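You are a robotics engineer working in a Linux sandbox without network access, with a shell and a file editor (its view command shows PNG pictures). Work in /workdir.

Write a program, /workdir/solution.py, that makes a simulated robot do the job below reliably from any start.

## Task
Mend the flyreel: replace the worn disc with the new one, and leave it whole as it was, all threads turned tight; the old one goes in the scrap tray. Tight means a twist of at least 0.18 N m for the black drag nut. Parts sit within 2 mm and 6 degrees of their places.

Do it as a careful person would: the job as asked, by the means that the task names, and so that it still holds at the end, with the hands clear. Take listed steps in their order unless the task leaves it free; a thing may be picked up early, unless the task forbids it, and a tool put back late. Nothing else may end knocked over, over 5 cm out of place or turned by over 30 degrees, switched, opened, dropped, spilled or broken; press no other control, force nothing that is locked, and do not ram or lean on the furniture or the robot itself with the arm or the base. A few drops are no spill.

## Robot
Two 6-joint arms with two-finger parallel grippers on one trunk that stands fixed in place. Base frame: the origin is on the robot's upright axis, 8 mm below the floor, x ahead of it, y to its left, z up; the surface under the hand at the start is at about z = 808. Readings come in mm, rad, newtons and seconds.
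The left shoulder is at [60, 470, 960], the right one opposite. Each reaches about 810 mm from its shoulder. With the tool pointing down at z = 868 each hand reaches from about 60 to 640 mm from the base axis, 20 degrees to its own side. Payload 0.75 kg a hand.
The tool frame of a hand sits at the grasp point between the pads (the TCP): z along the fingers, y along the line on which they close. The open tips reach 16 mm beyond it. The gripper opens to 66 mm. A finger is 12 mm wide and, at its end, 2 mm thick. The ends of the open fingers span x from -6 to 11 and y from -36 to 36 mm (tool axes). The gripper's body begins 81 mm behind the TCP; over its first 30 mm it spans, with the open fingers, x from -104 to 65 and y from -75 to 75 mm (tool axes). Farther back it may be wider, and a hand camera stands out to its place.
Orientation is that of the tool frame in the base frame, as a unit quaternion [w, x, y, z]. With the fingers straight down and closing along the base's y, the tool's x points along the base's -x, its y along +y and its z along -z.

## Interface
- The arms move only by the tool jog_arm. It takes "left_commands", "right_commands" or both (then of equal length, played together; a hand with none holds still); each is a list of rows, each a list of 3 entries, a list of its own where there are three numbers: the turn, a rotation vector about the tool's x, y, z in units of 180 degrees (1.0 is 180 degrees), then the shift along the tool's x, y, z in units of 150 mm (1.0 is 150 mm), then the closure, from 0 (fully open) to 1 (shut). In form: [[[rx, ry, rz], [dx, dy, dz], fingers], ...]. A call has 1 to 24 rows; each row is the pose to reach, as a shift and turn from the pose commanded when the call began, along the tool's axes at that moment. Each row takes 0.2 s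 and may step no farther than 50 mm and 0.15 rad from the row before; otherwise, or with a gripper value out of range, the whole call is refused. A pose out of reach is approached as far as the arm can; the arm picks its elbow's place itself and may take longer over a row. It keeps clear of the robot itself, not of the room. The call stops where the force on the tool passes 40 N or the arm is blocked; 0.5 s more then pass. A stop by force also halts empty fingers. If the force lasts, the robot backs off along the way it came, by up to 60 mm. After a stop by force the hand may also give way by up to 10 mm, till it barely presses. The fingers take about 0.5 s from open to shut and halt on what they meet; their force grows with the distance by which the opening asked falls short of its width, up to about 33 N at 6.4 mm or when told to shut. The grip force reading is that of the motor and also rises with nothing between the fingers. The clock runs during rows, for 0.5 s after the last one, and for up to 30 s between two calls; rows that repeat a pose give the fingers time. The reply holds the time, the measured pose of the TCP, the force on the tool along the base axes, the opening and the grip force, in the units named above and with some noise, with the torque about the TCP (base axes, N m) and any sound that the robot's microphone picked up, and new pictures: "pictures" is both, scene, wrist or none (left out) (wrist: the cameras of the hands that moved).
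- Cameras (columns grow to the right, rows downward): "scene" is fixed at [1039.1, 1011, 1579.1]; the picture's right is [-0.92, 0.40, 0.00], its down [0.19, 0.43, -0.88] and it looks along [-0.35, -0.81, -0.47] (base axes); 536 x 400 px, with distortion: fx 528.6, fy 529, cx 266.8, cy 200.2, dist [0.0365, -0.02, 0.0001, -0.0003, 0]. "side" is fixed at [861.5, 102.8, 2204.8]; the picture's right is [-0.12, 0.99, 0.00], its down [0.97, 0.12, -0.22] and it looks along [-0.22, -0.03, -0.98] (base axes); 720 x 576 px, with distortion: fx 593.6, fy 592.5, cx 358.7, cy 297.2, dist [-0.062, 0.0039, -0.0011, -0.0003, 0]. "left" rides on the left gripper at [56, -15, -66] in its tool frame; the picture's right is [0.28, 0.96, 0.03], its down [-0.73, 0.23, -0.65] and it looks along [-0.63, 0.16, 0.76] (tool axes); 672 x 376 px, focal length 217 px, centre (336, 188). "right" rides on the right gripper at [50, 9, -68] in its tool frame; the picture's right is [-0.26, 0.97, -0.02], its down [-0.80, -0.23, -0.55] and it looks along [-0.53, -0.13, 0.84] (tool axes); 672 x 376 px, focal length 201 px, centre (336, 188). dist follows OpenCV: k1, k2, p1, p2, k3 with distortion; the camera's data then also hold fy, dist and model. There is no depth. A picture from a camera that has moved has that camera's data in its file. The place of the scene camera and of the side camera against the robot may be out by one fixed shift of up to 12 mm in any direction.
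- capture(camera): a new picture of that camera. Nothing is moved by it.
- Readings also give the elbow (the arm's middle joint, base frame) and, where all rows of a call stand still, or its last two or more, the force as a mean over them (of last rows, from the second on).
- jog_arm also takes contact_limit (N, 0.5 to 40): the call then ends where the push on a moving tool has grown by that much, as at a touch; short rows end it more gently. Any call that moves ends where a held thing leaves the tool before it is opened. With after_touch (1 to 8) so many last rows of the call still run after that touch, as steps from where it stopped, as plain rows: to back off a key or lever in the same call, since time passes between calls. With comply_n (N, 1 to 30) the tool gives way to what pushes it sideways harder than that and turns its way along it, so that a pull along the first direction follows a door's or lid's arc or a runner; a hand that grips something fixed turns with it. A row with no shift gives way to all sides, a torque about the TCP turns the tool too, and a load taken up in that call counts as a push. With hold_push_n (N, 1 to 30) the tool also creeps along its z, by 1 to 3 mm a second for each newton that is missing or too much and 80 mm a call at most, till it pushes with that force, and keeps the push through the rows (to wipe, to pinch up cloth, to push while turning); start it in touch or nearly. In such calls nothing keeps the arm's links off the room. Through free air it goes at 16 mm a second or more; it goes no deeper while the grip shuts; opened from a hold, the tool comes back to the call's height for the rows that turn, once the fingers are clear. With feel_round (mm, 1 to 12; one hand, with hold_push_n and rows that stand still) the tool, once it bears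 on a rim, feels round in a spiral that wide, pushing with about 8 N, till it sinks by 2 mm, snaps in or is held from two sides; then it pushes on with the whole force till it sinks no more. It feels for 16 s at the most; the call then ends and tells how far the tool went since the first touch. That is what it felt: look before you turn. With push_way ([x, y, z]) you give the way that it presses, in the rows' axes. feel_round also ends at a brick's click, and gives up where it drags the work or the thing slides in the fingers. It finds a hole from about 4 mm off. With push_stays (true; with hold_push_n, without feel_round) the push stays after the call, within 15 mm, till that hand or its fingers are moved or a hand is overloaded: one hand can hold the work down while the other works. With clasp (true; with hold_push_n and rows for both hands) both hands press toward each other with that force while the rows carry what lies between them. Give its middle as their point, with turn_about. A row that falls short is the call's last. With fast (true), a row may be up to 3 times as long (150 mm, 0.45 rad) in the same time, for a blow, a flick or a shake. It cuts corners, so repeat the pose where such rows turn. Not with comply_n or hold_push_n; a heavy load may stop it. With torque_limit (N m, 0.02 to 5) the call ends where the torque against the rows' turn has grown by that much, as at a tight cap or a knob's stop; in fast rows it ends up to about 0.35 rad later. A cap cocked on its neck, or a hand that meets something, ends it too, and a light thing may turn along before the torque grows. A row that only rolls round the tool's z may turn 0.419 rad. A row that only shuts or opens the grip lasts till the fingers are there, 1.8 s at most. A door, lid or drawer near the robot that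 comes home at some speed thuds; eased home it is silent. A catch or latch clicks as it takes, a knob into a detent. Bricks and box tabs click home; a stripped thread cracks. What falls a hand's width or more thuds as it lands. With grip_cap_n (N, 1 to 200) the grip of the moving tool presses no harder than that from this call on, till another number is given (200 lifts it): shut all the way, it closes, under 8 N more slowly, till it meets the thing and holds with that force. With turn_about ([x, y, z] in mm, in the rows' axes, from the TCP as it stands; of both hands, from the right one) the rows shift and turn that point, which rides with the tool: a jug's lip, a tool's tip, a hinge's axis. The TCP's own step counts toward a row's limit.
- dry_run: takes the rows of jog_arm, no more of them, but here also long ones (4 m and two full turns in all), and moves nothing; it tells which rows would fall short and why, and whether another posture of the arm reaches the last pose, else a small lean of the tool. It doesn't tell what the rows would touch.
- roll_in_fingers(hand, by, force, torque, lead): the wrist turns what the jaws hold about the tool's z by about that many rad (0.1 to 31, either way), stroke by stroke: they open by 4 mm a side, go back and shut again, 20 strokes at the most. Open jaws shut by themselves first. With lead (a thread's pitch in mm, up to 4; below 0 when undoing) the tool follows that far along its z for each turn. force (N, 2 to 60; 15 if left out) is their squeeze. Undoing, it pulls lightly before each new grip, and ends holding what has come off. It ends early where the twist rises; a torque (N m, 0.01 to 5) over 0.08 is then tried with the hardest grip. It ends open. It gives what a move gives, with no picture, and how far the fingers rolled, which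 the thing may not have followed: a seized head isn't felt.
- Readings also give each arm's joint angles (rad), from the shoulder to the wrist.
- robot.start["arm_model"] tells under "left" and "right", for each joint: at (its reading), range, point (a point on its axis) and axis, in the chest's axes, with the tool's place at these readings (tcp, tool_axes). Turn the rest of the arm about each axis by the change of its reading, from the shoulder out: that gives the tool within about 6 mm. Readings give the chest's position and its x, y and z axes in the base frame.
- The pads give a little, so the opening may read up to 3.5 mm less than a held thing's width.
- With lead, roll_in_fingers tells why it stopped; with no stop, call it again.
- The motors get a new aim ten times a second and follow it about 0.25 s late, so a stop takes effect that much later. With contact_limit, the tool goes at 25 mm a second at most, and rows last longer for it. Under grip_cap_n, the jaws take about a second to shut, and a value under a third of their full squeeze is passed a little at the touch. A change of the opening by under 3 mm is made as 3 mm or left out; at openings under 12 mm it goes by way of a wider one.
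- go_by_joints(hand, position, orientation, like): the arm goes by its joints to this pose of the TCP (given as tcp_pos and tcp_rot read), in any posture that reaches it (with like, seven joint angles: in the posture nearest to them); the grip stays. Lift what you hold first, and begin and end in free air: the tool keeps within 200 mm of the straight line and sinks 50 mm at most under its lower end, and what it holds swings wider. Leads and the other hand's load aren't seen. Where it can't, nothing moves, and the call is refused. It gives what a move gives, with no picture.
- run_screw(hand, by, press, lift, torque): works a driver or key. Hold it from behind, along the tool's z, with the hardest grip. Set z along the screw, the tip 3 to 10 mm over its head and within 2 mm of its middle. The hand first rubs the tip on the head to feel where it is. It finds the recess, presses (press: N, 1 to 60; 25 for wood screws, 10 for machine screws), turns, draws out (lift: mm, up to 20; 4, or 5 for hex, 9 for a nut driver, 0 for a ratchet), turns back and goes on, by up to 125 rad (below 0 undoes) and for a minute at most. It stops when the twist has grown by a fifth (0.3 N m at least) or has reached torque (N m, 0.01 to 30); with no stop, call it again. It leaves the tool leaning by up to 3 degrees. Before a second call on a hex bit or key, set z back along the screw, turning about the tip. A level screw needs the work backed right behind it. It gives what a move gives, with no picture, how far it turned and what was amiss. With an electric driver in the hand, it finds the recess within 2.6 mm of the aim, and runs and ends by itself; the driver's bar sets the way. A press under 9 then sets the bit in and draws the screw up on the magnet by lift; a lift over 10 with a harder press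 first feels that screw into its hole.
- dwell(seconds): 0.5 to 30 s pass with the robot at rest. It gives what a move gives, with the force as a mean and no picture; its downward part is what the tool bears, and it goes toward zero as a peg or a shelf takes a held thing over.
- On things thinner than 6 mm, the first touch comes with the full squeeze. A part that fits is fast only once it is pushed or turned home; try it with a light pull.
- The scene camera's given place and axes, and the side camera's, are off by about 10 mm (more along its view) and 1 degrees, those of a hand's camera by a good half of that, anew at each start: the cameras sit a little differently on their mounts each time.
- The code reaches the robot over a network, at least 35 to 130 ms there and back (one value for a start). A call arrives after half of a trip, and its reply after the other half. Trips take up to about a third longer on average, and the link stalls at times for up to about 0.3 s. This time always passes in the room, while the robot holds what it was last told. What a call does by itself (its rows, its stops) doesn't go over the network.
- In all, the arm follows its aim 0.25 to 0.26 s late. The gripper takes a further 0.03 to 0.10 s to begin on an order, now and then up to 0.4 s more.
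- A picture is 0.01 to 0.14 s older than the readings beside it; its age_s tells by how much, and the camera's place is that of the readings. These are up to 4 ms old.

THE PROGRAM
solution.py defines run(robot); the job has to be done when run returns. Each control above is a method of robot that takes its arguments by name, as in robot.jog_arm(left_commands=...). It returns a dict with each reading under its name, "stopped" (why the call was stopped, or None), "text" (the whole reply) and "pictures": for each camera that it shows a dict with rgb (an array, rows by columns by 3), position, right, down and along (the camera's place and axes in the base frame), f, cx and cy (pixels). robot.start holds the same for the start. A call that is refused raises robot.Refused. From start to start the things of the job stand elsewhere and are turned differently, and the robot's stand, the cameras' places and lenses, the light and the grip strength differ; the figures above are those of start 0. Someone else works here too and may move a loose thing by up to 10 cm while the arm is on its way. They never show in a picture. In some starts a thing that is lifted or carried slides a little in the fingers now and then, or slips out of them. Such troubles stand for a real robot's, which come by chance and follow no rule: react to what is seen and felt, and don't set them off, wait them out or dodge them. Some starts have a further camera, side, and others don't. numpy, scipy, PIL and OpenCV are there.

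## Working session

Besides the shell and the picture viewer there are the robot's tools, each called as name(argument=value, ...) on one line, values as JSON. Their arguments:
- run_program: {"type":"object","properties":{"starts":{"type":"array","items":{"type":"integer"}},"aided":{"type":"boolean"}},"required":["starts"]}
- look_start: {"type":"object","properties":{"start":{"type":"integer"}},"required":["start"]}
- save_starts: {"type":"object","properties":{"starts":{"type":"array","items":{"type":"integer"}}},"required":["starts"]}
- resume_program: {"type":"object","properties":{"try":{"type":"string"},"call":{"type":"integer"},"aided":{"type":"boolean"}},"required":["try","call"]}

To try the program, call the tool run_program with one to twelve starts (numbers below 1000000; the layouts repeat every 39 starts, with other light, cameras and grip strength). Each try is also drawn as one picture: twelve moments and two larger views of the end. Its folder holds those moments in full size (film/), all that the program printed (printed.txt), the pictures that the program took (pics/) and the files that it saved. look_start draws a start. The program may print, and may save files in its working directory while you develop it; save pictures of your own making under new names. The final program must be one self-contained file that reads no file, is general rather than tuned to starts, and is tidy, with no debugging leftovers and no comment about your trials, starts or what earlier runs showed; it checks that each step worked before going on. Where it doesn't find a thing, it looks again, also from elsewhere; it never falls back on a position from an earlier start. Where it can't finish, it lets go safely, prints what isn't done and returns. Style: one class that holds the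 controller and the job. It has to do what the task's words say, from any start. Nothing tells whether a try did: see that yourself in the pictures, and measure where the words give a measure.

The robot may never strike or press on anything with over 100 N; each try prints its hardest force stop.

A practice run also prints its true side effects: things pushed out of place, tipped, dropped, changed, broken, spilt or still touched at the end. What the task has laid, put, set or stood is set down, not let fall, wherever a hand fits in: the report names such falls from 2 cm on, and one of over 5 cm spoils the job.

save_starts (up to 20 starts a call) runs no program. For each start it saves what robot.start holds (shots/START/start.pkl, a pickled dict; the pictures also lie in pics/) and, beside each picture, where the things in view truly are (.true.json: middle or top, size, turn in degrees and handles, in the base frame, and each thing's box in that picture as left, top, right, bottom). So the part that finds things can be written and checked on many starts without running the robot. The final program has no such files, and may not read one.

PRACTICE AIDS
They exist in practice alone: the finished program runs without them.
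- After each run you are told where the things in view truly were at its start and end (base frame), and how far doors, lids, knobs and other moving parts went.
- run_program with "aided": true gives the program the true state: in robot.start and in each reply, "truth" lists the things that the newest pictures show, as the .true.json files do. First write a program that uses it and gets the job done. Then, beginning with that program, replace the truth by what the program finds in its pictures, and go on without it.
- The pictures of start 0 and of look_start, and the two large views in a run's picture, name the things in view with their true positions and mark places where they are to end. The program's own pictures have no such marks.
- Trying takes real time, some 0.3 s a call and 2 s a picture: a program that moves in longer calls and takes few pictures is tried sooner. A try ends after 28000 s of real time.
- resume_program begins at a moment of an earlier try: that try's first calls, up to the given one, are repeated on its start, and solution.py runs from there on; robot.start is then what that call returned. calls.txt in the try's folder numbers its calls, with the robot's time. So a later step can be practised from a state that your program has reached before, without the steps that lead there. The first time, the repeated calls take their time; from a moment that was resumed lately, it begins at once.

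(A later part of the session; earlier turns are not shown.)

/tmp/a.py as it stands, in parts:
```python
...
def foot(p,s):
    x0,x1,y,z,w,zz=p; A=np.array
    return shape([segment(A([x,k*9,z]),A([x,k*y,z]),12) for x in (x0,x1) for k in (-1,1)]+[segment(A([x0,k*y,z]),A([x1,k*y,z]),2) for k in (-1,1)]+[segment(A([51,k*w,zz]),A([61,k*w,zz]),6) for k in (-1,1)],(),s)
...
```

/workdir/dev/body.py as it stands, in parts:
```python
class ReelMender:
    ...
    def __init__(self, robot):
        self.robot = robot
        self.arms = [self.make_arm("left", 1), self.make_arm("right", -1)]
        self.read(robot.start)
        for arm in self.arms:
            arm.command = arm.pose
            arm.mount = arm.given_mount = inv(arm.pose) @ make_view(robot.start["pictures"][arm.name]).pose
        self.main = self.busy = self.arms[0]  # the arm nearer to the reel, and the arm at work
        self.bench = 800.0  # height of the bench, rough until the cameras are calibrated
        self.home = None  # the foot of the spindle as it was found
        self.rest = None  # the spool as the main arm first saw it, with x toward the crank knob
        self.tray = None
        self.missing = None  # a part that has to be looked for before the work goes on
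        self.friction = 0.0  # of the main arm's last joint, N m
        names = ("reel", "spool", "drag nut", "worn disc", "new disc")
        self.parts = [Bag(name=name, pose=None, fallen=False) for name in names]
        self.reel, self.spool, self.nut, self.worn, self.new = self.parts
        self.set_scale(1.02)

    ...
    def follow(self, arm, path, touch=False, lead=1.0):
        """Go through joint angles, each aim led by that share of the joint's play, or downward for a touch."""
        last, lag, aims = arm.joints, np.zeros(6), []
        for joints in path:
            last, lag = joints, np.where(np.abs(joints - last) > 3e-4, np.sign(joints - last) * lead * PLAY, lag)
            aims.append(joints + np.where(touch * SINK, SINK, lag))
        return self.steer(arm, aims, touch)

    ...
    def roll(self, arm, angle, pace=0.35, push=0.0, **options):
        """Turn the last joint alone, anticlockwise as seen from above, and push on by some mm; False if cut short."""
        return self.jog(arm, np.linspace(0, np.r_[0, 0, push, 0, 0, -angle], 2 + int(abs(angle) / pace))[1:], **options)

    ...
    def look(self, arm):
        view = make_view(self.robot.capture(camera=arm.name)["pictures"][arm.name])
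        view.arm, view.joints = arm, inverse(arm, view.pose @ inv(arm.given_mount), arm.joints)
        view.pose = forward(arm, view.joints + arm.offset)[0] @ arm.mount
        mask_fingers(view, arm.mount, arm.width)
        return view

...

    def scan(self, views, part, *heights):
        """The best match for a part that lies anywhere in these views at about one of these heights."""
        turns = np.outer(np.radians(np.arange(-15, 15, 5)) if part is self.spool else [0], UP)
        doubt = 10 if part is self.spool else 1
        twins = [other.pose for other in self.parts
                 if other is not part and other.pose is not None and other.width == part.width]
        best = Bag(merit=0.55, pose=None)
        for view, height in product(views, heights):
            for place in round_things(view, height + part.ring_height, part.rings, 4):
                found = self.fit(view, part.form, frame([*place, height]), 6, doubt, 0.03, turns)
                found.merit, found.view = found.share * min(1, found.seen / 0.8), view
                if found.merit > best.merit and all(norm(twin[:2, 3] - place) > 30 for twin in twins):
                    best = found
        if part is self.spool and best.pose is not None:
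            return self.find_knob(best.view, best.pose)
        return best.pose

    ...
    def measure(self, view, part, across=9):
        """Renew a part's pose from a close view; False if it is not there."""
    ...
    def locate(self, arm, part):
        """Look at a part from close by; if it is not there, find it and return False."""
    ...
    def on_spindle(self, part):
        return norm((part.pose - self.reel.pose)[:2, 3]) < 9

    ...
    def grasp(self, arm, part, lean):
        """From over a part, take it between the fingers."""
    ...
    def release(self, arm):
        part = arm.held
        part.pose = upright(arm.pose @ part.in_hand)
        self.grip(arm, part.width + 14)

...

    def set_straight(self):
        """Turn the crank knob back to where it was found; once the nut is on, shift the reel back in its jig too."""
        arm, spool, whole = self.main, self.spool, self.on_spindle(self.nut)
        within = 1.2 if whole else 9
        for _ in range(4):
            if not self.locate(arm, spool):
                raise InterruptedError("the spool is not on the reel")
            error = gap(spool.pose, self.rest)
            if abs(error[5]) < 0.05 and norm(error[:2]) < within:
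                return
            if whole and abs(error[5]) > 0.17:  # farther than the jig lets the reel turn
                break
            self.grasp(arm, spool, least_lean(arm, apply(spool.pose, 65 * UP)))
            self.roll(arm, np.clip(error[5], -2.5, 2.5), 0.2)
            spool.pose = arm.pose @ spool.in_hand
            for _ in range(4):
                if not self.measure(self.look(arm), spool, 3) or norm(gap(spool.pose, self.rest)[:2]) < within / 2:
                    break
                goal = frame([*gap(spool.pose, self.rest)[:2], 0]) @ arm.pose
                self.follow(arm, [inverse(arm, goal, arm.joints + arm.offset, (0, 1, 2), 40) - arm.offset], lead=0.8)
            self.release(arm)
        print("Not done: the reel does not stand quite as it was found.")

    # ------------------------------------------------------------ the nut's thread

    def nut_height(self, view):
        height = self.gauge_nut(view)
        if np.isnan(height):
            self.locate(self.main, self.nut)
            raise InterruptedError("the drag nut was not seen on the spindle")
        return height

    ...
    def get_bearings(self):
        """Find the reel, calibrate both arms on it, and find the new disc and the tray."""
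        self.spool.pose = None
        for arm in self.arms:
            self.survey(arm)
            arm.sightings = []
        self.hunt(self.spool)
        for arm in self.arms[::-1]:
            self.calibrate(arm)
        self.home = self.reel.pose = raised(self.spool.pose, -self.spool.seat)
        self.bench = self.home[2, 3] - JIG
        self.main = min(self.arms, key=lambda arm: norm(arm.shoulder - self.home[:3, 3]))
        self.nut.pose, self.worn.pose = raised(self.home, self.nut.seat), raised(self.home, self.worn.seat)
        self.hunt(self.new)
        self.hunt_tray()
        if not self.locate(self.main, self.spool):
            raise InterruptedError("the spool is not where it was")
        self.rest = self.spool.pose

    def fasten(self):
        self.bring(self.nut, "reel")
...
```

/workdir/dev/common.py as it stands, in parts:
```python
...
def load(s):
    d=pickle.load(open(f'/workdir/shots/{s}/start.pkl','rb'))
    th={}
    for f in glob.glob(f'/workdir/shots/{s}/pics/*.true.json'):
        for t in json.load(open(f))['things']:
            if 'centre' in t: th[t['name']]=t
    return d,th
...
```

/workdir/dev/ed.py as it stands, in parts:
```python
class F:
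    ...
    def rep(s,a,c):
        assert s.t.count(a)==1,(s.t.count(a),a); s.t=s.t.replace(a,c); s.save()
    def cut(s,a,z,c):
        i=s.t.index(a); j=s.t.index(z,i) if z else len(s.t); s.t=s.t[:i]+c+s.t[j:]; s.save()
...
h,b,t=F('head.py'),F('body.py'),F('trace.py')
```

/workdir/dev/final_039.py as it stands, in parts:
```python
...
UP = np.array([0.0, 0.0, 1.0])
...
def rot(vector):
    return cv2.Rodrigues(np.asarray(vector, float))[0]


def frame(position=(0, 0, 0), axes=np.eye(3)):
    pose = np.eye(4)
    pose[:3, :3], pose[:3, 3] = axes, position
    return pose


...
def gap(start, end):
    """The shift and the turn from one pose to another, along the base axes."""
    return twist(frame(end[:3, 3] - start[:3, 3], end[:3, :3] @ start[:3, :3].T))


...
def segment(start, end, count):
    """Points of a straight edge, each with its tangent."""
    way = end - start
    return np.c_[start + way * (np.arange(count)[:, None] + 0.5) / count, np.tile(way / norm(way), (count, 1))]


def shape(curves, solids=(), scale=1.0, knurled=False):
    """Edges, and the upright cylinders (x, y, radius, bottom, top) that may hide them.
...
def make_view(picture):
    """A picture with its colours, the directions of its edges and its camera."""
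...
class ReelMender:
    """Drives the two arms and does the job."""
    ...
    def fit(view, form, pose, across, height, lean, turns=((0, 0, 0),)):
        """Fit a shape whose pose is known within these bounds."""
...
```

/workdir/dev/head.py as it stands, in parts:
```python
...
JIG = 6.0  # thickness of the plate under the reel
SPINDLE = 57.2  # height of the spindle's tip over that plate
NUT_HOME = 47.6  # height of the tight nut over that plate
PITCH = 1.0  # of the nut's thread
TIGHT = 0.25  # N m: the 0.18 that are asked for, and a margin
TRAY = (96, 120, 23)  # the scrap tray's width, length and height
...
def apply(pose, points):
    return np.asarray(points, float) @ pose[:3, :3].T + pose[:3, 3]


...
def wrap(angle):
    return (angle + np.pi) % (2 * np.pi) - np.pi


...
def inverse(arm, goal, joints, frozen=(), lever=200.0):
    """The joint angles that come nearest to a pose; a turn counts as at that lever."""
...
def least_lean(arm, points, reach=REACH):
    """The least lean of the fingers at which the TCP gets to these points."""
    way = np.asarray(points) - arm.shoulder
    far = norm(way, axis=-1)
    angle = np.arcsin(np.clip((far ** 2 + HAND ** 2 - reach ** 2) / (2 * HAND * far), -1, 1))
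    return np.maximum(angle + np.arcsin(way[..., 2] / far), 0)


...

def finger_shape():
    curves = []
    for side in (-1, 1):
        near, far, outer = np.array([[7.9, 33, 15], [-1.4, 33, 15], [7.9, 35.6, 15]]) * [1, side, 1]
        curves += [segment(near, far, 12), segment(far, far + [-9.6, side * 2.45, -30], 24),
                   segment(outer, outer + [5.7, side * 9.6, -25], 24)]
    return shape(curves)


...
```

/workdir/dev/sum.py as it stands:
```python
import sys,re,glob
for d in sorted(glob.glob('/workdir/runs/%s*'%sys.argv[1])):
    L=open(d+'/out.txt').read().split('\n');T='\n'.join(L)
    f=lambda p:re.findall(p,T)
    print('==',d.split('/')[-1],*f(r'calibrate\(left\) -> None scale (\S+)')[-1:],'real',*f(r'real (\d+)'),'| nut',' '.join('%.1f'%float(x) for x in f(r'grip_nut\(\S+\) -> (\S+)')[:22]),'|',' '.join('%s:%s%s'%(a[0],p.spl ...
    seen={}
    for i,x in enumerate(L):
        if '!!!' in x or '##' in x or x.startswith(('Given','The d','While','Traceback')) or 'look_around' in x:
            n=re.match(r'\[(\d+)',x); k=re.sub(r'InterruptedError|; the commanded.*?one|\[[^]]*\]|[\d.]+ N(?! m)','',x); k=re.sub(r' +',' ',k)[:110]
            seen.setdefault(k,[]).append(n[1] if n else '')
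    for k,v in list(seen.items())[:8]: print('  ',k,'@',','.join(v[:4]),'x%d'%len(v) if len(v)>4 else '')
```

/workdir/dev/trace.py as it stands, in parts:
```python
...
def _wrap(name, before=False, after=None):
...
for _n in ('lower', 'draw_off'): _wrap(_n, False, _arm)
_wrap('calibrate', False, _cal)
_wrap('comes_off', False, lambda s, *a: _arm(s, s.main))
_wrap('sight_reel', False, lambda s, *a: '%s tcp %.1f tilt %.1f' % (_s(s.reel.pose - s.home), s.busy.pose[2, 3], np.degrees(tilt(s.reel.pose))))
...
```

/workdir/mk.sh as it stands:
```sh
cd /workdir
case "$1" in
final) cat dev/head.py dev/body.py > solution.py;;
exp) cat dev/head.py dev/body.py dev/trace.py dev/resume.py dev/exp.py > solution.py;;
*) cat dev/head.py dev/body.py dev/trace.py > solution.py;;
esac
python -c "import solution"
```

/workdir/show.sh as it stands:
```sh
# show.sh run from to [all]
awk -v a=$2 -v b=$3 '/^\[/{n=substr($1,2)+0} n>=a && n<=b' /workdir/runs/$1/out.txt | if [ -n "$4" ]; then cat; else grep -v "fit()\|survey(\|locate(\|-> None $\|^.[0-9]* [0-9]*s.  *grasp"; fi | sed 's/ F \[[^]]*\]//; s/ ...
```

View /workdir/dev/v_foot.png

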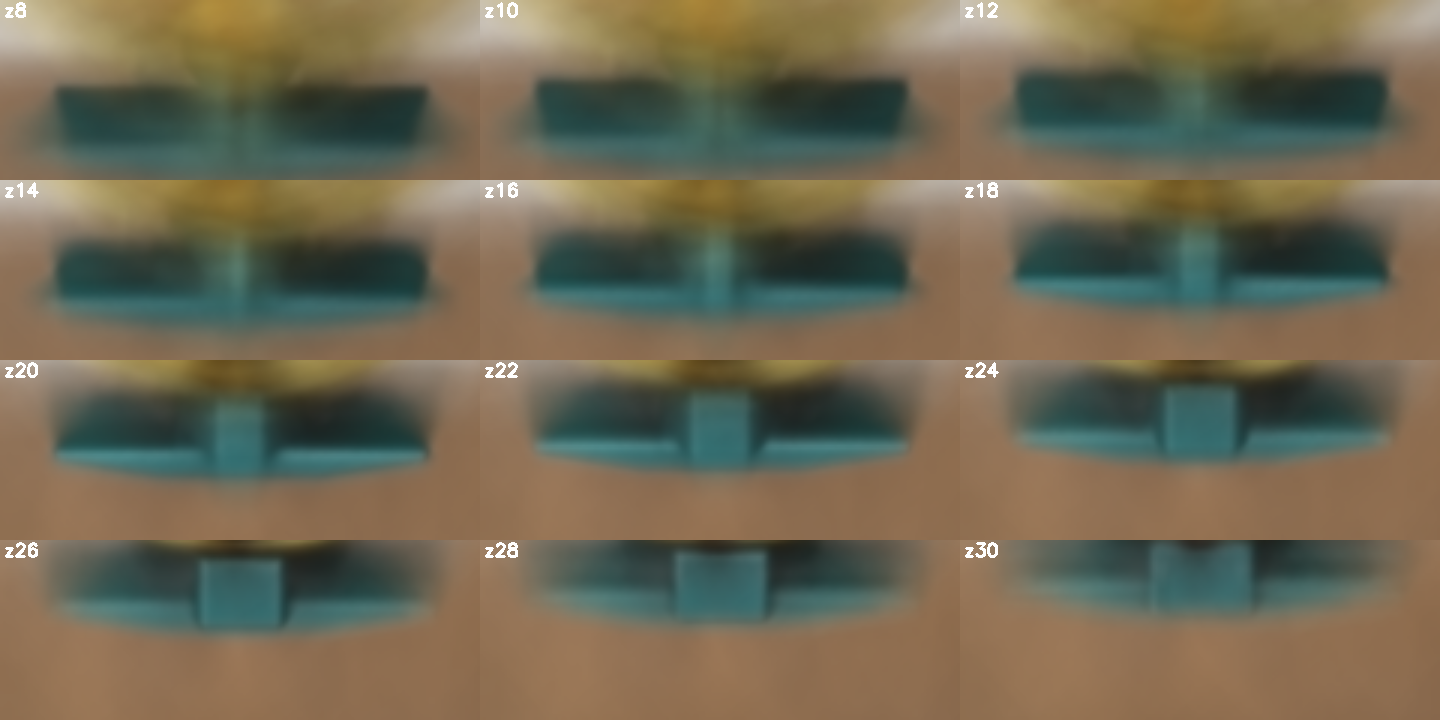

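```bash
cd /workdir && sed -n 236,316p solution.py; cat dev/ed.py
```

```text
    """The edges of a shape, posed in the camera's frame, that it does not hide itself."""
    eye = inv(pose)[:3, 3]
    rays = form.edges[:, :3] - eye
    climb = np.where(np.abs(rays[:, 2]) < 1e-6, 1e-6, rays[:, 2])
    hidden = np.zeros(len(rays), bool)
    for x, y, radius, bottom, top in form.solids:
        span = np.outer([bottom + 0.05 - eye[2], top - 0.05 - eye[2]], 1 / climb)
        first, last = np.sort(span.clip(0, 2 if form.knurled else 1), 0)
        origin = eye[:2] - [x, y]
        nearest = np.clip(-(rays[:, :2] @ origin) / ((rays[:, :2] ** 2).sum(1) + 1e-9), first, last)
        hidden |= (last > first) & (norm(origin + nearest[:, None] * rays[:, :2], axis=1) < radius - 0.02)
    return form.edges[~hidden]


def project(view, pose, edges):
    """Edge points in the camera's frame, their pixels and their tangents in the picture."""
    points = apply(pose, edges[:, :3])
    places = pixels(view, points)
    tangents = pixels(view, points + 0.1 * edges[:, 3:] @ pose[:3, :3].T) - places
    return points, places, tangents / (norm(tangents, axis=1, keepdims=True) + 1e-9)


def doubled(tangents):
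    """Directions with their angle doubled, so that their sign does not count."""
    return np.c_[tangents[:, 0] ** 2 - tangents[:, 1] ** 2, 2 * tangents[:, 0] * tangents[:, 1]]


def grid(across, height):
    """Shifts that fill these bounds, the sparser the wider they are."""
    line = np.linspace(-across, across, 2 * int(2.3 * np.sqrt(across)) + 1)
    heights = np.linspace(-height, height, 2 * int(height / 4) + 1) if height >= 4 else [0]
    return np.stack(np.meshgrid(line, line, heights), -1).reshape(-1, 3)


def search(view, pose, form, shifts, turns=((0, 0, 0),)):
    """Of these shifts and turns of a pose in the camera's frame, the one that lies best on edges."""
    grain, best = cv2.GaussianBlur(view.grain, (0, 0), 1.5), []
    for turn in turns:
        turned = frame(axes=rot(turn))
        edges = facing(pose @ turned, form)
        points, _, tangents = project(view, pose @ turned, edges)
        found = sample(grain, pixels(view, (points + (shifts @ pose[:3, :3].T)[:, None]).astype(np.float32)))
        score = found.reshape(len(shifts), -1) @ doubled(tangents).ravel() / len(edges)
        best.append((score.max(), pose @ frame(shifts[score.argmax()]) @ turned))
    return max(best, key=lambda entry: entry[0])[1]


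def refine(view, pose, form, doubt, expected=None):
    """Pull a shape onto the edges near it; doubt tells how far it may be from the expected pose."""
    expected = pose if expected is None else expected
    prior = np.diag(1 / np.square(doubt))
    for reach in (4, 3, 2, 2, 1.5, 1.5):
        edges = facing(pose, form)
        edges = edges[sample(view.clear, project(view, pose, edges)[1][None])[0] > 0.9]
        if len(edges) < 12:
            return Bag(pose=pose, share=0.0, seen=0.0)
        points, places, tangents = project(view, pose, edges)
        normals = np.c_[tangents[:, 1], -tangents[:, 0]]
        offsets = np.arange(-reach - 1, reach + 1.01, 0.25)
        colours = sample(view.lab, places[:, None] + normals[:, None] * offsets[:, None])
        jumps, offsets = colours[:, 8:] - colours[:, :-8], offsets[5:-5]
        jumps = jumps @ [-0.8, -0.2, -0.55] if form.knurled else norm(jumps, axis=2)
        peaks = jumps[:, 1:-1] * (jumps[:, 1:-1] >= jumps[:, 2:]) * (jumps[:, 1:-1] > jumps[:, :-2])
        pick = (peaks * np.exp(-0.5 * (offsets / reach) ** 2)).argmax(1)
        error = offsets[pick]
        grain = sample(view.grain, (places + normals * error[:, None])[None])[0]
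        usable = peaks[np.arange(len(pick)), pick] > 6
        usable &= (grain * doubled(tangents)).sum(1) > (0.3 if form.knurled else 0.7) * norm(grain, axis=1)
        slope = view.focal / points[:, 2:] * np.c_[normals, -(normals * points[:, :2]).sum(1) / points[:, 2]]
        slope = slope @ pose[:3, :3]
        jacobian, change = np.c_[slope, np.cross(edges[:, :3], slope)], np.zeros(6)
        back = prior @ twist(inv(pose) @ expected)
        for spread in reach / np.arange(1, 5):
            weight = usable / (1 + ((error - jacobian @ change) / spread) ** 2) ** 2 / max(spread, 0.5) ** 2
            information = jacobian.T @ (weight[:, None] * jacobian)
            change = np.linalg.solve(information + prior, jacobian.T @ (weight * error) + back)
        pose = pose @ step(change)
    matched = usable & (np.abs(error - jacobian @ change) < 0.8 + 0.15 * form.knurled * view.focal / points[:, 2])
    return Bag(pose=pose, information=information, share=matched.mean(), seen=len(edges) / len(facing(pose, form)))


class F:
    def __init__(s,p): s.p='/workdir/dev/'+p; s.t=open(s.p).read()
    def rep(s,a,c):
        assert s.t.count(a)==1,(s.t.count(a),a); s.t=s.t.replace(a,c); s.save()
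    def cut(s,a,z,c):
        i=s.t.index(a); j=s.t.index(z,i) if z else len(s.t); s.t=s.t[:i]+c+s.t[j:]; s.save()
    def save(s): open(s.p,'w').write(s.t)
h,b,t=F('head.py'),F('body.py'),F('trace.py')
```

```bash
cd /workdir && cat > dev/s4.py <<'E'
import pickle,numpy as np,sys,cv2,time
sys.path.insert(0,'/workdir/dev')
from final_039 import *
from multiprocessing import Pool
def foot_shape(scale):
    curves = []
    for side in (-1, 1):
        corners = np.array([[59.4, 11, 9], [59.4, 31, 9], [59.7, 31, 20], [59.7, 11, 20.5]]) * [1, side, 1]
        curves += [segment(start, end, 10) for start, end in zip(corners, corners[1:])]
    return shape(curves, [(0, 0, 45.5, 0, 27.7)], scale)
def job(r):
    cv2.setNumThreads(1)
    c=r['cam']; v=make_view(dict(rgb=cv2.imdecode(r['png'],1),f=r['focal'],cx=r['centre'][0]+.5,cy=r['centre'][1]+.5,position=c[:3,3],right=c[:3,0],down=c[:3,1],along=c[:3,2]))
    v.clear=r['clear'].astype(np.float32); v.grain*=v.clear[...,None]
    form=foot_shape(r['scale']); true=r['spool']@frame(axes=rot(np.radians(r['true'])*UP)); out=[]
    for turns in (np.arange(-15.3,15.1,1.5),np.arange(-180.3,180,1.5)):
        f=ReelMender.fit(v,form,true,0.1,0.5,0.003,np.outer(np.radians(turns),UP))
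        out+=[np.degrees(gap(true,f.pose)[5]),f.share,f.seen]
    return out+[(c-r['spool'])[2,3],r['true']]
if __name__=='__main__':
    R=pickle.load(open('dev/foot.pkl','rb'))
    R=[r for r in R if r['caller']=='measure' and 150<(r['cam']-r['spool'])[2,3]<170]
    with Pool(6) as P: A=np.array(P.map(job,R))
    np.set_printoptions(suppress=True,precision=2,linewidth=200)
    print(len(A)); 
    for k,n in enumerate('err share seen err360 share seen height true'.split()): print(n,np.percentile(A[:,k],[0,1,5,25,50,75,95,99,100]))
    for r,a in [(r,a) for r,a in zip(R,A) if abs(a[0])>2 or abs(a[3])>2 or a[1]<.5][:25]: print(r['run'],r['n'],a)
E
OMP_NUM_THREADS=1 OPENBLAS_NUM_THREADS=1 python dev/s4.py
```

```text
235
err [-12.3   -5.57  -0.76  -0.34  -0.06   0.34   0.94  12.18  15.72]
share [0.   0.01 0.43 0.72 0.77 0.82 0.87 0.9  0.92]
seen [0.47 0.5  0.52 0.95 1.   1.   1.   1.   1.  ]
err360 [-179.59 -156.18   -0.75   -0.32   -0.04    0.37   56.51  169.74  178.94]
share [0.08 0.19 0.47 0.72 0.77 0.82 0.87 0.9  0.92]
seen [0.55 0.63 0.77 0.97 1.   1.   1.   1.   1.  ]
height [150.11 150.35 151.61 156.17 161.08 164.63 168.87 169.92 169.99]
true [-3.  -3.  -2.   0.   0.   1.   3.   9.3 13. ]
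034_start0 363 [-12.3    0.     0.5   30.47   0.48   0.77 150.29   1.  ]
034_start17 311 [ -7.8    0.     0.49 145.25   0.27   0.55 151.02   1.  ]
034_start34 333 [  9.7    0.27   0.5  152.15   0.2    1.   153.08   2.  ]
035_start1004 332 [ 14.68   0.     0.47 117.28   0.22   1.   160.19  -2.  ]
035_start1007 151 [  6.94   0.39   0.5  178.94   0.79   0.72 153.24   0.  ]
035_start1007 175 [  -0.5     0.72    1.   -179.59    0.55    0.82  169.14    0.  ]
035_start1007 348 [ -5.7    0.45   0.52 152.77   0.31   0.8  152.37   0.  ]
035_start1010 373 [  9.01   0.19   0.52 145.03   0.08   1.   155.88   0.  ]
035_start1013 314 [ -5.31   0.23   0.5  -30.43   0.63   0.68 150.51   1.  ]
035_start1019 311 [ -4.67   0.33   0.5  148.61   0.33   1.   150.13   1.  ]
035_start1028 403 [ -0.49   0.77   1.   177.18   0.77   0.8  158.74  -1.  ]
035_start1028 406 [ -0.7    0.8    1.   177.28   0.76   0.75 160.76  -1.  ]
035_start1028 571 [  -0.28    0.67    1.   -176.98    0.4     1.    158.26   -1.  ]
035_start1038 367 [ -3.69   0.07   0.5  148.69   0.18   1.   154.39  -1.  ]
038_start3018 304 [ 15.72   0.17   0.5  148.75   0.38   1.   154.49   2.  ]
038_start3031 324 [  1.25   0.3    0.5  155.3    0.18   0.63 153.03   2.  ]
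038_start3037 318 [  13.46    0.03    0.5  -117.41    0.22    1.    159.42    3.  ]
038_start3037 516 [   1.3     0.73    0.92 -176.15    0.45    1.    166.87    1.  ]
```

```bash
cd /workdir/dev && cp body.py body_039.py && cp head.py head_039.py && python - <<'E'
from ed import *
h.rep('''def finger_shape():''','''def foot_shape(scale):
    """The reel's foot, in the frame of a spool whose x points at it."""
    curves = []
    for side in (-1, 1):
        corners = np.array([[59.4, 11, 9], [59.4, 31, 9], [59.7, 31, 20], [59.7, 11, 20.5]]) * [1, side, 1]
        curves += [segment(start, end, 10) for start, end in zip(corners, corners[1:])]
    return shape(curves, [(0, 0, 45.5, 0, 27.7)], scale)


def finger_shape():''')
b.rep('''        self.tray = None
''','''        self.foot = np.nan  # the bearing of the reel's foot at that time
        self.tray = None
''')
b.rep('''    def scan(self, views, part, *heights):''','''    def foot_bearing(self):
        """The bearing of the reel's foot, counted from the crank knob's first place; NaN if it is not seen there."""
        expected = self.spool.pose @ frame(axes=rot(gap(self.spool.pose, self.rest)[5] * UP))
        turns = np.outer(np.linspace(-0.26, 0.26, 21), UP)
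        found = self.fit(self.look(self.main), foot_shape(self.scale), expected, 0.1, 0.5, 0.003, turns)
        return gap(self.rest, found.pose)[5] if found.share > 0.55 and found.seen > 0.6 else np.nan

    def scan(self, views, part, *heights):''')
b.cut('''    def set_straight(self):''','''    # ------------------------------------------------------------ the nut's thread''','''    def set_straight(self):
        """Turn the spool on the reel to how it was found; once the nut is on, set the whole reel back in its jig."""
        arm, spool, whole = self.main, self.spool, self.on_spindle(self.nut)
        for share in (0.55, 0.55, 0.7, 0.85, 1):
            if not self.locate(arm, spool):
                raise InterruptedError("the spool is not on the reel")
            error, turned = gap(spool.pose, self.rest), self.foot_bearing() - self.foot
            if np.isfinite(turned):
                error[5] = -turned if whole else wrap(error[5] + turned + NUT_DRAG)
            if abs(error[5]) < 0.08 * share and (norm(error[:2]) < 2 * share or not whole):
                return
            if share == 1 or whole and abs(error[5]) > JIG_PLAY:
                break
            self.grasp(arm, spool, least_lean(arm, apply(spool.pose, 65 * UP)))
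            self.roll(arm, np.clip(error[5], -2.5, 2.5), 0.2)
            spool.pose = arm.pose @ spool.in_hand
            for _ in range(5 if whole else 0):
                if not self.measure(self.look(arm), spool, 3) or norm(gap(spool.pose, self.rest)[:2]) < 0.6:
                    break
                goal = frame([*gap(spool.pose, self.rest)[:2], 0]) @ arm.pose
                self.follow(arm, [inverse(arm, goal, arm.joints + arm.offset, (0, 1, 2), 40) - arm.offset], lead=0.8)
            self.release(arm)
        print(f"Not done: the {'reel' if whole else 'spool'} does not stand quite as it was found.")

''')
b.rep('''        self.rest = self.spool.pose
''','''        self.rest = self.spool.pose
        self.foot = self.foot_bearing()
''')
h.rep('''SPINDLE = 57.2''','''JIG_PLAY = 0.17  # how far the reel can turn on that plate
SPINDLE = 57.2''')
h.rep('''TIGHT = 0.25''','''NUT_DRAG = 0.015  # how far the nut turns the spool along as it is tightened
TIGHT = 0.25''')
t.rep('''_wrap('calibrate', False, _cal)''','''_wrap('calibrate', False, _cal)
_wrap('foot_bearing')''')
E
cd .. && sh mk.sh && cat > dev/st.sh <<'E'
for r in /workdir/runs/$1*; do echo ${r##*/} $(grep -m1 "TRUE" $r/out.txt | grep -o "\(spool\|frame\) [^;]*") '|' $(awk '/s\] tighten/{exit} /TRUE/{l=$0} END{print l}' $r/out.txt | grep -o "\(spool\|frame\) [^;]*") '|' $(grep -A1 "is tight" $r/out.txt | grep -o "\(spool\|frame\) [^;]*") '|' $(grep TRUE $r/out.txt | tail -1 | grep -o "\(spool\|frame\) [^;]*") '| foot' $(grep -o "foot_bearing() -> \S*\|set_straight() ->" $r/out.txt | sed 's/foot_bearing() -> //; s/set_straight() ->/;/') $(grep "^Not done\|^Given\|^Trouble\|^Traceback" $r/out.txt); done | sed 's/ t0//g; s/spool /s /g; s/frame [0-9,-]*/f/g; s/,8[0-9][0-9] / /g'
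E
```

```text
(no output)
```

run_program(starts=[4022,3017,3023,1028,1016,1004], aided=true)

```text
start 4022: the program ran to its end; ended at 543 s after 483 calls; force stops 0; side effects: none; picture: runs/041_start4022/film.png
truly, at the start (base frame, mm): new disc middle [338.0, -295.0, 800.0], turned -115.0 degrees; gold fly spool middle [404.0, -47.0, 830.0], turned 4.0 degrees; black drag nut middle [404.0, -47.0, 857.0], turned 72.0 degrees; scrap tray top [390.0, 108.0, 796.0], turned -84.0 degrees; scrap tray middle [390.0, 108.0, 803.0], turned -84.0 degrees; fly reel frame middle [411.0, -47.0, 827.0], turned -176.0 degrees; pliers middle [578.0, 57.0, 799.0], turned -68.0 degrees; reel clicker button middle [675.0, -77.0, 1011.0], slid to -0.0 (shut 0.0, open 12.0); sponge middle [598.0, -94.0, 809.0]; star reel clamp middle [758.0, 19.0, 900.0], turned to 0.0 degrees (shut 0.0, open 90.0)
truly, at the end (base frame, mm): gold fly spool middle [404.0, -47.0, 830.0], turned 2.0 degrees; black drag nut middle [404.0, -47.0, 855.0], turned 141.0 degrees; worn disc middle [389.0, 110.0, 804.0], turned -167.0 degrees; scrap tray top [390.0, 108.0, 796.0], turned -84.0 degrees; marker pen middle [516.0, -452.0, 801.0], turned -68.0 degrees; scrap tray middle [390.0, 108.0, 803.0], turned -84.0 degrees
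truly, parts that move: reel clicker button slides from 0 (shut) to 12 (open) mm: -0 at the start, -0 to -0 on the way, -0 at the end; star reel clamp turns from 0 (shut) to 90 (open) degrees: 0 at the start, 0 to 0 on the way, 0 at the end; reel spool turns from 0 (shut) to 360 (open) degrees: 0 at the start, 0 to 0 on the way, 0 at the end; wing reel clamp turns from 0 (shut) to 90 (open) degrees: 0 at the start, 0 to 0 on the way, 0 at the end; drive motor slides from 0 (shut) to 30 (open) mm: 0 at the start, 0 to 0 on the way, 0 at the end; power switch turns from 0 (shut) to 48 (open) degrees: -0 at the start, -0 to -0 on the way, -0 at the end

start 3017: the program ran to its end; ended at 626 s after 547 calls; force stops 0; side effects: none; picture: runs/041_start3017/film.png
truly, at the start (base frame, mm): new disc middle [379.0, -188.0, 817.0], turned 168.0 degrees; gold fly spool middle [427.0, -11.0, 847.0], turned 10.0 degrees; black drag nut middle [427.0, -11.0, 871.0], turned -11.0 degrees; scrap tray top [396.0, 120.0, 813.0], turned -73.0 degrees; scrap tray middle [396.0, 120.0, 821.0], turned -73.0 degrees; fly reel frame middle [434.0, -10.0, 843.0], turned -170.0 degrees; pliers middle [562.0, 134.0, 817.0], turned -96.0 degrees; reel clicker button middle [704.0, -28.0, 1029.0], slid to -0.0 (shut 0.0, open 12.0); sponge middle [636.0, -103.0, 826.0]
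truly, at the end (base frame, mm): new disc middle [428.0, -10.0, 827.0], turned 176.0 degrees; gold fly spool middle [428.0, -10.0, 846.0], turned 11.0 degrees; black drag nut middle [428.0, -10.0, 871.0], turned -46.0 degrees; worn disc middle [394.0, 120.0, 821.0], turned -162.0 degrees; scrap tray top [396.0, 120.0, 813.0], turned -73.0 degrees; scrap tray middle [396.0, 120.0, 821.0], turned -73.0 degrees; marker pen middle [556.0, -362.0, 819.0], turned -126.0 degrees
truly, parts that move: reel clicker button slides from 0 (shut) to 12 (open) mm: -0 at the start, -0 to -0 on the way, -0 at the end; star reel clamp turns from 0 (shut) to 90 (open) degrees: 0 at the start, 0 to 0 on the way, 0 at the end; reel spool turns from 0 (shut) to 360 (open) degrees: 0 at the start, 0 to 0 on the way, 0 at the end; wing reel clamp turns from 0 (shut) to 90 (open) degrees: 0 at the start, 0 to 0 on the way, 0 at the end; drive motor slides from 0 (shut) to 30 (open) mm: 0 at the start, 0 to 0 on the way, 0 at the end; power switch turns from 0 (shut) to 48 (open) degrees: -0 at the start, -0 to -0 on the way, -0 at the end

start 3023: the program ran to its end; ended at 587 s after 519 calls; force stops 0; side effects: none; picture: runs/041_start3023/film.png
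truly, at the start (base frame, mm): new disc middle [335.0, -260.0, 814.0], turned -79.0 degrees; gold fly spool middle [405.0, -105.0, 844.0], turned -3.0 degrees; black drag nut middle [405.0, -105.0, 869.0], turned 177.0 degrees; scrap tray top [455.0, 59.0, 809.0], turned -96.0 degrees; scrap tray middle [455.0, 59.0, 817.0], turned -96.0 degrees; fly reel frame middle [412.0, -105.0, 841.0], turned 177.0 degrees; pliers middle [586.0, 5.0, 813.0], turned -72.0 degrees; reel clicker button middle [672.0, -165.0, 1025.0], slid to -0.0 (shut 0.0, open 12.0); sponge middle [598.0, -217.0, 822.0]; star reel clamp middle [765.0, -78.0, 913.0], turned to 0.0 degrees (shut 0.0, open 90.0)
truly, at the end (base frame, mm): gold fly spool middle [404.0, -105.0, 844.0], turned -3.0 degrees; black drag nut middle [404.0, -105.0, 869.0], turned 48.0 degrees; worn disc middle [453.0, 59.0, 818.0], turned -148.0 degrees; scrap tray top [455.0, 59.0, 809.0], turned -96.0 degrees; marker pen middle [478.0, -508.0, 815.0], turned -60.0 degrees; fly reel frame middle [412.0, -105.0, 841.0], turned 177.0 degrees
truly, parts that move: reel clicker button slides from 0 (shut) to 12 (open) mm: -0 at the start, -0 to -0 on the way, -0 at the end; star reel clamp turns from 0 (shut) to 90 (open) degrees: 0 at the start, 0 to 0 on the way, 0 at the end; reel spool turns from 0 (shut) to 360 (open) degrees: 0 at the start, 0 to 0 on the way, 0 at the end; wing reel clamp turns from 0 (shut) to 90 (open) degrees: 0 at the start, 0 to 0 on the way, 0 at the end; drive motor slides from 0 (shut) to 30 (open) mm: 0 at the start, 0 to 0 on the way, 0 at the end

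start 1028: the program ran to its end; ended at 622 s after 567 calls; force stops 0; side effects: none; picture: runs/041_start1028/film.png
truly, at the start (base frame, mm): new disc middle [379.0, -188.0, 817.0], turned 168.0 degrees; gold fly spool middle [427.0, -11.0, 847.0], turned 10.0 degrees; black drag nut middle [427.0, -11.0, 871.0], turned -11.0 degrees; scrap tray top [396.0, 120.0, 813.0], turned -73.0 degrees; scrap tray middle [396.0, 120.0, 821.0], turned -73.0 degrees; fly reel frame middle [434.0, -10.0, 843.0], turned -170.0 degrees; pliers middle [562.0, 134.0, 817.0], turned -96.0 degrees; marker pen middle [556.0, -362.0, 819.0], turned -126.0 degrees; sponge middle [636.0, -103.0, 826.0]; reel clicker button middle [704.0, -28.0, 1029.0], slid to -0.0 (shut 0.0, open 12.0)
truly, at the end (base frame, mm): new disc middle [427.0, -10.0, 827.0], turned 178.0 degrees; gold fly spool middle [428.0, -10.0, 846.0], turned 11.0 degrees; black drag nut middle [427.0, -10.0, 871.0], turned -47.0 degrees; worn disc middle [394.0, 122.0, 821.0], turned -165.0 degrees; scrap tray top [396.0, 120.0, 813.0], turned -73.0 degrees; scrap tray middle [396.0, 120.0, 821.0], turned -73.0 degrees; marker pen middle [556.0, -362.0, 819.0], turned -126.0 degrees
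truly, parts that move: reel clicker button slides from 0 (shut) to 12 (open) mm: -0 at the start, -0 to -0 on the way, -0 at the end; star reel clamp turns from 0 (shut) to 90 (open) degrees: 0 at the start, 0 to 0 on the way, 0 at the end; reel spool turns from 0 (shut) to 360 (open) degrees: 0 at the start, 0 to 0 on the way, 0 at the end; wing reel clamp turns from 0 (shut) to 90 (open) degrees: 0 at the start, 0 to 0 on the way, 0 at the end; drive motor slides from 0 (shut) to 30 (open) mm: 0 at the start, 0 to 0 on the way, 0 at the end

start 1016: the program ran to its end; ended at 899 s after 763 calls; force stops 0; side effects: none; picture: runs/041_start1016/film.png
truly, at the start (base frame, mm): new disc middle [497.0, -141.0, 804.0], turned 103.0 degrees; gold fly spool middle [476.0, 91.0, 834.0], turned 2.0 degrees; black drag nut middle [476.0, 91.0, 861.0], turned -28.0 degrees; scrap tray top [432.0, 230.0, 799.0], turned -75.0 degrees; scrap tray middle [432.0, 230.0, 807.0], turned -75.0 degrees; fly reel frame middle [483.0, 91.0, 831.0], turned -178.0 degrees; sponge middle [662.0, -30.0, 814.0]; pliers middle [622.0, 211.0, 803.0], turned -93.0 degrees; marker pen middle [583.0, -285.0, 805.0], turned -30.0 degrees; reel clicker button middle [746.0, 51.0, 1015.0], slid to -0.0 (shut 0.0, open 12.0)
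truly, at the end (base frame, mm): new disc middle [497.0, -141.0, 804.0], turned 103.0 degrees; gold fly spool middle [362.0, 109.0, 819.0], turned -5.0 degrees; black drag nut middle [558.0, 199.0, 805.0], turned -58.0 degrees; worn disc middle [456.0, 156.0, 815.0], turned -179.0 degrees; scrap tray top [432.0, 230.0, 799.0], turned -75.0 degrees; marker pen middle [583.0, -285.0, 805.0], turned -30.0 degrees; scrap tray middle [432.0, 230.0, 807.0], turned -75.0 degrees; reel clicker button middle [746.0, 51.0, 1015.0], slid to -0.0 (shut 0.0, open 12.0); power switch middle [675.0, -444.0, 886.0], turned to -0.0 degrees (shut 0.0, open 48.0); sponge middle [662.0, -30.0, 814.0]; drive motor middle [873.0, -136.0, 1003.0], slid to 0.0 (shut 0.0, open 30.0); driver battery middle [753.0, -267.0, 826.0], turned -93.0 degrees; take-up switch middle [676.0, -504.0, 886.0], turned to -0.0 degrees (shut 0.0, open 48.0)
truly, parts that move: reel clicker button slides from 0 (shut) to 12 (open) mm: -0 at the start, -0 to -0 on the way, -0 at the end; reel spool turns from 0 (shut) to 360 (open) degrees: 0 at the start, 0 to 0 on the way, 0 at the end; star reel clamp turns from 0 (shut) to 90 (open) degrees: 0 at the start, 0 to 0 on the way, 0 at the end; wing reel clamp turns from 0 (shut) to 90 (open) degrees: 0 at the start, 0 to 0 on the way, 0 at the end; drag preset knob turns from 0 (shut) to 240 (open) degrees: 120 at the start, 120 to 120 on the way, 120 at the end; power switch turns from 0 (shut) to 48 (open) degrees: -0 at the start, -0 to -0 on the way, -0 at the end; drive motor slides from 0 (shut) to 30 (open) mm: 0 at the start, 0 to 0 on the way, 0 at the end; take-up switch turns from 0 (shut) to 48 (open) degrees: -0 at the start, -0 to -0 on the way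, -0 at the end

start 1004: the program ran to its end; ended at 595 s after 508 calls; force stops 0; side effects: none; picture: runs/041_start1004/film.png
truly, at the start (base frame, mm): new disc middle [456.0, -101.0, 818.0], turned 75.0 degrees; gold fly spool middle [410.0, 78.0, 849.0], turned 5.0 degrees; black drag nut middle [410.0, 78.0, 876.0], turned 117.0 degrees; scrap tray top [435.0, 230.0, 813.0], turned -84.0 degrees; scrap tray middle [435.0, 230.0, 821.0], turned -84.0 degrees; fly reel frame middle [417.0, 78.0, 845.0], turned -175.0 degrees; pliers middle [578.0, 200.0, 817.0], turned -70.0 degrees; reel clicker button middle [682.0, 56.0, 1029.0], slid to -0.0 (shut 0.0, open 12.0); sponge middle [629.0, -29.0, 826.0]; star reel clamp middle [762.0, 154.0, 917.0], turned to 0.0 degrees (shut 0.0, open 90.0); reel spool middle [779.0, 65.0, 986.0], turned to 0.0 degrees (shut 0.0, open 360.0); big game fishing reel middle [795.0, 67.0, 985.0], turned -85.0 degrees; marker pen middle [576.0, -234.0, 818.0], turned -66.0 degrees; black clamp disc middle [818.0, 260.0, 1021.0], turned -85.0 degrees
truly, at the end (base frame, mm): gold fly spool middle [410.0, 77.0, 849.0], turned 6.0 degrees; black drag nut middle [410.0, 77.0, 875.0], turned 163.0 degrees; worn disc middle [434.0, 232.0, 822.0], turned -159.0 degrees; scrap tray top [436.0, 230.0, 813.0], turned -84.0 degrees; scrap tray middle [436.0, 230.0, 821.0], turned -84.0 degrees
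truly, parts that move: reel clicker button slides from 0 (shut) to 12 (open) mm: -0 at the start, -0 to -0 on the way, -0 at the end; star reel clamp turns from 0 (shut) to 90 (open) degrees: 0 at the start, 0 to 0 on the way, 0 at the end; reel spool turns from 0 (shut) to 360 (open) degrees: 0 at the start, 0 to 0 on the way, 0 at the end; wing reel clamp turns from 0 (shut) to 90 (open) degrees: 0 at the start, 0 to 0 on the way, 0 at the end; drive motor slides from 0 (shut) to 30 (open) mm: 0 at the start, 0 to 0 on the way, 0 at the end; power switch turns from 0 (shut) to 48 (open) degrees: -0 at the start, -0 to -0 on the way, -0 at the end; driver trigger slides from 0 (shut) to 7 (open) mm: -0 at the start, -0 to -0 on the way, -0 at the end
```

```bash
cd /workdir && sh dev/st.sh 041; python dev/sum.py 041 | cut -c1-200
```

```text
041_start1004 s 410,79 y5 f y-175 | s 410,77 y6 f y-174 | s 410,77 y6 f y-174 | s 410,77 y6 f y-174 | foot 0.01 0.00 ; 0.00 ;
041_start1016 s 476,91 y3 f y-178 | s 362,109 y-5 | | s 362,109 y-5 | foot -0.00 Trouble: the worn disc slipped out of the fingers Trouble: the worn disc does not get to the tray Trouble: the worn disc does not get to the tray Given up: the worn disc is nowhere to be seen. Not done: put the worn disc into the scrap tray; put the new disc on; put the s back; turn the s as it was; put the drag nut back and tighten it; set the reel straight in its jig
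041_start1028 s 427,-12 y11 f y-169 | s 428,-10 y11 f y-172 | s 428,-10 y8 f y-174 | s 428,-10 y11 f y-171 | foot -0.01 -0.04 ; -0.08 -0.02 ;
041_start3017 s 428,-11 y14 f y-166 | s 428,-10 y14 f y-168 | s 428,-10 y11 f y-170 | s 428,-10 y11 f y-170 | foot -0.01 0.03 ; -0.01 ;
041_start3023 s 405,-105 y-3 f y176 | s 404,-106 y-1 f y178 | s 406,-103 y-4 f y175 | s 404,-105 y-3 f y177 | foot -0.00 0.01 0.01 ; -0.04 -0.02 ;
041_start4022 s 404,-47 y3 f y-177 | s 405,-46 y2 f y-177 | s 405,-46 y0 f y-179 | s 404,-47 y2 f y-177 | foot -0.00 0.01 ; -0.04 -0.02 ;
== 041_start1004 1.048 real 664 | nut 49.1 50.1 51.0 51.9 52.6 53.6 54.4 53.6 52.8 51.9 51.0 50.0 49.3 48.6 | l:spool l:worn r:new r:new l:new.03 l:spool l:nut
    look_around(left, ) @ 258 
   The drag nut is tight: 0.26 N m. @  
== 041_start1016 1.031 real 819 | nut 48.9 49.9 50.7 51.5 52.3 53.1 53.2 | l:spool.10 l:worn.07
    ## jog_arm stopped in row 5 (left hand): the held thing left the tool  @ 238 
    lay_in_tray(left) !!! ('the worn disc slipped out of the fingers') @ 238 
    look_around(left, ) @ 244,254,266,278 x25
    ## jog_arm stopped in row 17 (right hand): the arm was blocked  @ 356 
    ## jog_arm None  @ 357,358,374,386 x64
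    hunt(worn disc) !!! RuntimeError('the worn disc is nowhere to be seen') @ 760 
   Given up: the worn disc is nowhere to be seenot done: put the worn disc into the scrap tray; put the new disc  @  
== 041_start1028 0.969 real 722 | nut 48.1 48.8 49.7 50.8 51.4 52.2 53.1 53.9 54.1 53.3 52.5 51.6 50.7 50.0 49.4 48.1 | r:spool.24 l:worn.25 r:new.21 r:spool.24 r:nut.03 r:spool.08
   The drag nut is tight: 0.29 N m. @  
== 041_start3017 0.975 real 725 | nut 48.1 48.8 49.8 50.5 51.4 52.3 53.2 54.2 53.9 53.3 52.3 51.5 50.6 49.7 48.8 48.0 | r:spool.24 l:worn.25 r:new.21 r:spool.24 r:nut.03
   The drag nut is tight: 0.27 N m. @  
== 041_start3023 1.024 real 714 | nut 47.5 48.4 49.5 50.4 51.2 52.1 52.6 52.3 51.6 50.7 50.0 49.0 48.2 | r:spool r:worn l:worn.13 r:new r:spool r:spool r:nut r:spool
   The drag nut is tight: 0.30 N m. @  
== 041_start4022 1.015 real 649 | nut 49.3 50.1 50.7 52.1 52.7 53.6 54.1 53.2 52.3 51.6 50.6 49.8 48.8 48.2 47.7 | r:spool.03 l:worn.25 r:new r:spool.03 r:nut r:spool
   The drag nut is tight: 0.34 N m. @  
```

```bash
cd /workdir && sh show.sh 041_start1016 215 275 all | head -70; echo ...; sh show.sh 041_start1016 335 380 | head -40; grep "##" runs/041_start1016/out.txt | sed -n 1,4p | cut -c1-600; python - <<'E'
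import pickle,cv2,numpy as np
log=pickle.load(open('/workdir/runs/041_start1016/log.pkl','rb'))
ims=[]
for n in range(222,256):
    k,a,r=log[n]
    if k=='capture' and a['camera']!='side':
        im=cv2.imdecode(r['pictures'][a['camera']]['rgb'],1)[:,:,::-1].copy(); cv2.putText(im,str(n),(5,25),0,.8,(255,255,255),2); ims.append(im)
ims=ims[:6]
cv2.imwrite('/workdir/dev/v_1016.png',np.vstack([np.hstack(ims[i:i+2]) for i in range(0,6,2)]))
E
```

```text
[218] fit() -> share 0.96 seen 0.99 [360.4 107.3 797.2] tilt 0.1 
[218 280s] carry(worn disc, tray)
[218 280s] locate(left, worn disc)
[222] fit() -> share 0.88 seen 1.00 [473.6 88.2 807.6] tilt 0.3 
[222 284s] grasp(left, worn disc, 0.07)
[226] fit() -> share 0.84 seen 0.88 [473.5 88. 808.3] tilt 0.2 
[230] fit() -> share 0.60 seen 0.45 [473.9 87.9 808.3] tilt 0.4 
[230] grasp(left, worn disc, 0.07) -> None w 20.2 in hand [-1. 0.1 21.5]
[236] draw_off(left) -> None at [472.6 90.5 887.5] w 20.0
[236 298s] lay_in_tray(left)
[238] ## jog_arm stopped in row 5 (left hand): the held thing left the tool; the commanded pose is now the measured one []
[238] lay_in_tray(left) !!! ('the worn disc slipped out of the fingers')
 TRUE new 497,-141,804 y103 t0; spool 362,109,819 y-5 t0; nut 558,199,805 y-58 t0; worn 456,156,815 y-179 t22; tray 432,230,807 y-75 t0; frame 482,91,831 y-178 t0
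Trouble: the worn disc slipped out of the fingers
[239 301s] empty_hand()
 TRUE new 497,-141,804 y103 t0; spool 362,109,819 y-5 t0; nut 558,199,805 y-58 t0; worn 456,156,815 y-179 t22; tray 432,230,807 y-75 t0; frame 482,91,831 y-178 t0
[239] empty_hand() -> None 
[240 301s] locate(left, worn disc)
[244] fit() -> share 0.03 seen 1.00 [434.6 202.4 799.6] tilt 0.0 
[244 304s] look_around(left, [442.5 195. 800.5])
[251] scan(.., worn disc, 796.51, 800.51) -> [453.2 154.5 800.6] 
[251 313s] carry(worn disc, tray)
[251 313s] locate(left, worn disc)
[254] fit() -> share 0.41 seen 1.00 [455.1 155.7 803.8] tilt 1.0 
[254 316s] look_around(left, [453.2 154.5 800.6])
[262] scan(.., worn disc, 796.51, 800.59) -> [452.7 156.1 800.5] 
 TRUE new 497,-141,804 y103 t0; spool 362,109,819 y-5 t0; nut 558,199,805 y-58 t0; worn 456,156,815 y-179 t22; frame 482,91,831 y-178 t0; tray 432,230,807 y-75 t0
[262] carry(worn disc, tray) -> None 
[263 325s] carry(worn disc, tray)
[263 325s] locate(left, worn disc)
[266] fit() -> share 0.32 seen 1.00 [456.4 154.2 802.2] tilt 0.4 
[266 328s] look_around(left, [452.7 156.1 800.5])
[274] scan(.., worn disc, 796.51, 800.52) -> [452.6 156.3 800.9] 
 TRUE new 497,-141,804 y103 t0; spool 362,109,819 y-5 t0; nut 558,199,805 y-58 t0; worn 456,156,815 y-179 t22; frame 482,91,831 y-178 t0; tray 432,230,807 y-75 t0
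[274] carry(worn disc, tray) -> None 
[275 338s] carry(worn disc, tray)
[275 338s] locate(left, worn disc)
...
[354] scan(.., worn disc, 796.51) -> [458.4 162.7 796.5] 
 TRUE new 497,-141,804 y103 t0; spool 362,109,819 y-5 t0; nut 558,199,805 y-58 t0; worn 456,156,815 y-179 t22; frame 482,91,831 y-178 t0; tray 432,230,807 y-75 t0
[355 442s] carry(worn disc, tray)
[356] ## jog_arm stopped in row 17 (right hand): the arm was blocked; the commanded pose is now the measured one []
[357] ## jog_arm None ['right hand out of reach, approached as far as the arm can: row 1 (row 1: joint 3, 5 at its end (1 is at the shoulder); short by 14.0 mm and 0.035 
[358] ## jog_arm None ['right hand out of reach, approached as far as the arm can: row 1 (row 1: joint 3, 5 at its end (1 is at the shoulder); short by 10.0 mm and 0.0 ra
[364 457s] look_around(left, [458.4 162.7 796.5])
[372] scan(.., worn disc, 796.51, 796.53) -> [455.6 150.9 796.7] 
 TRUE new 497,-141,804 y103 t0; spool 362,109,819 y-5 t0; nut 558,199,805 y-58 t0; worn 456,156,815 y-179 t22; frame 482,91,831 y-178 t0; tray 432,230,807 y-75 t0
[373 466s] carry(worn disc, tray)
[374] ## jog_arm None ['right hand out of reach, approached as far as the arm can: row 1 (row 1: joint 5 at its end (1 is at the shoulder); short by 42.0 mm and 0.017 rad
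[377 471s] look_around(left, [455.6 150.9 796.7])
[238] ## jog_arm stopped in row 5 (left hand): the held thing left the tool; the commanded pose is now the measured one []
[356] ## jog_arm stopped in row 17 (right hand): the arm was blocked; the commanded pose is now the measured one []
[357] ## jog_arm None ['right hand out of reach, approached as far as the arm can: row 1 (row 1: joint 3, 5 at its end (1 is at the shoulder); short by 14.0 mm and 0.035 rad)']
[358] ## jog_arm None ['right hand out of reach, approached as far as the arm can: row 1 (row 1: joint 3, 5 at its end (1 is at the shoulder); short by 10.0 mm and 0.0 rad)']
```

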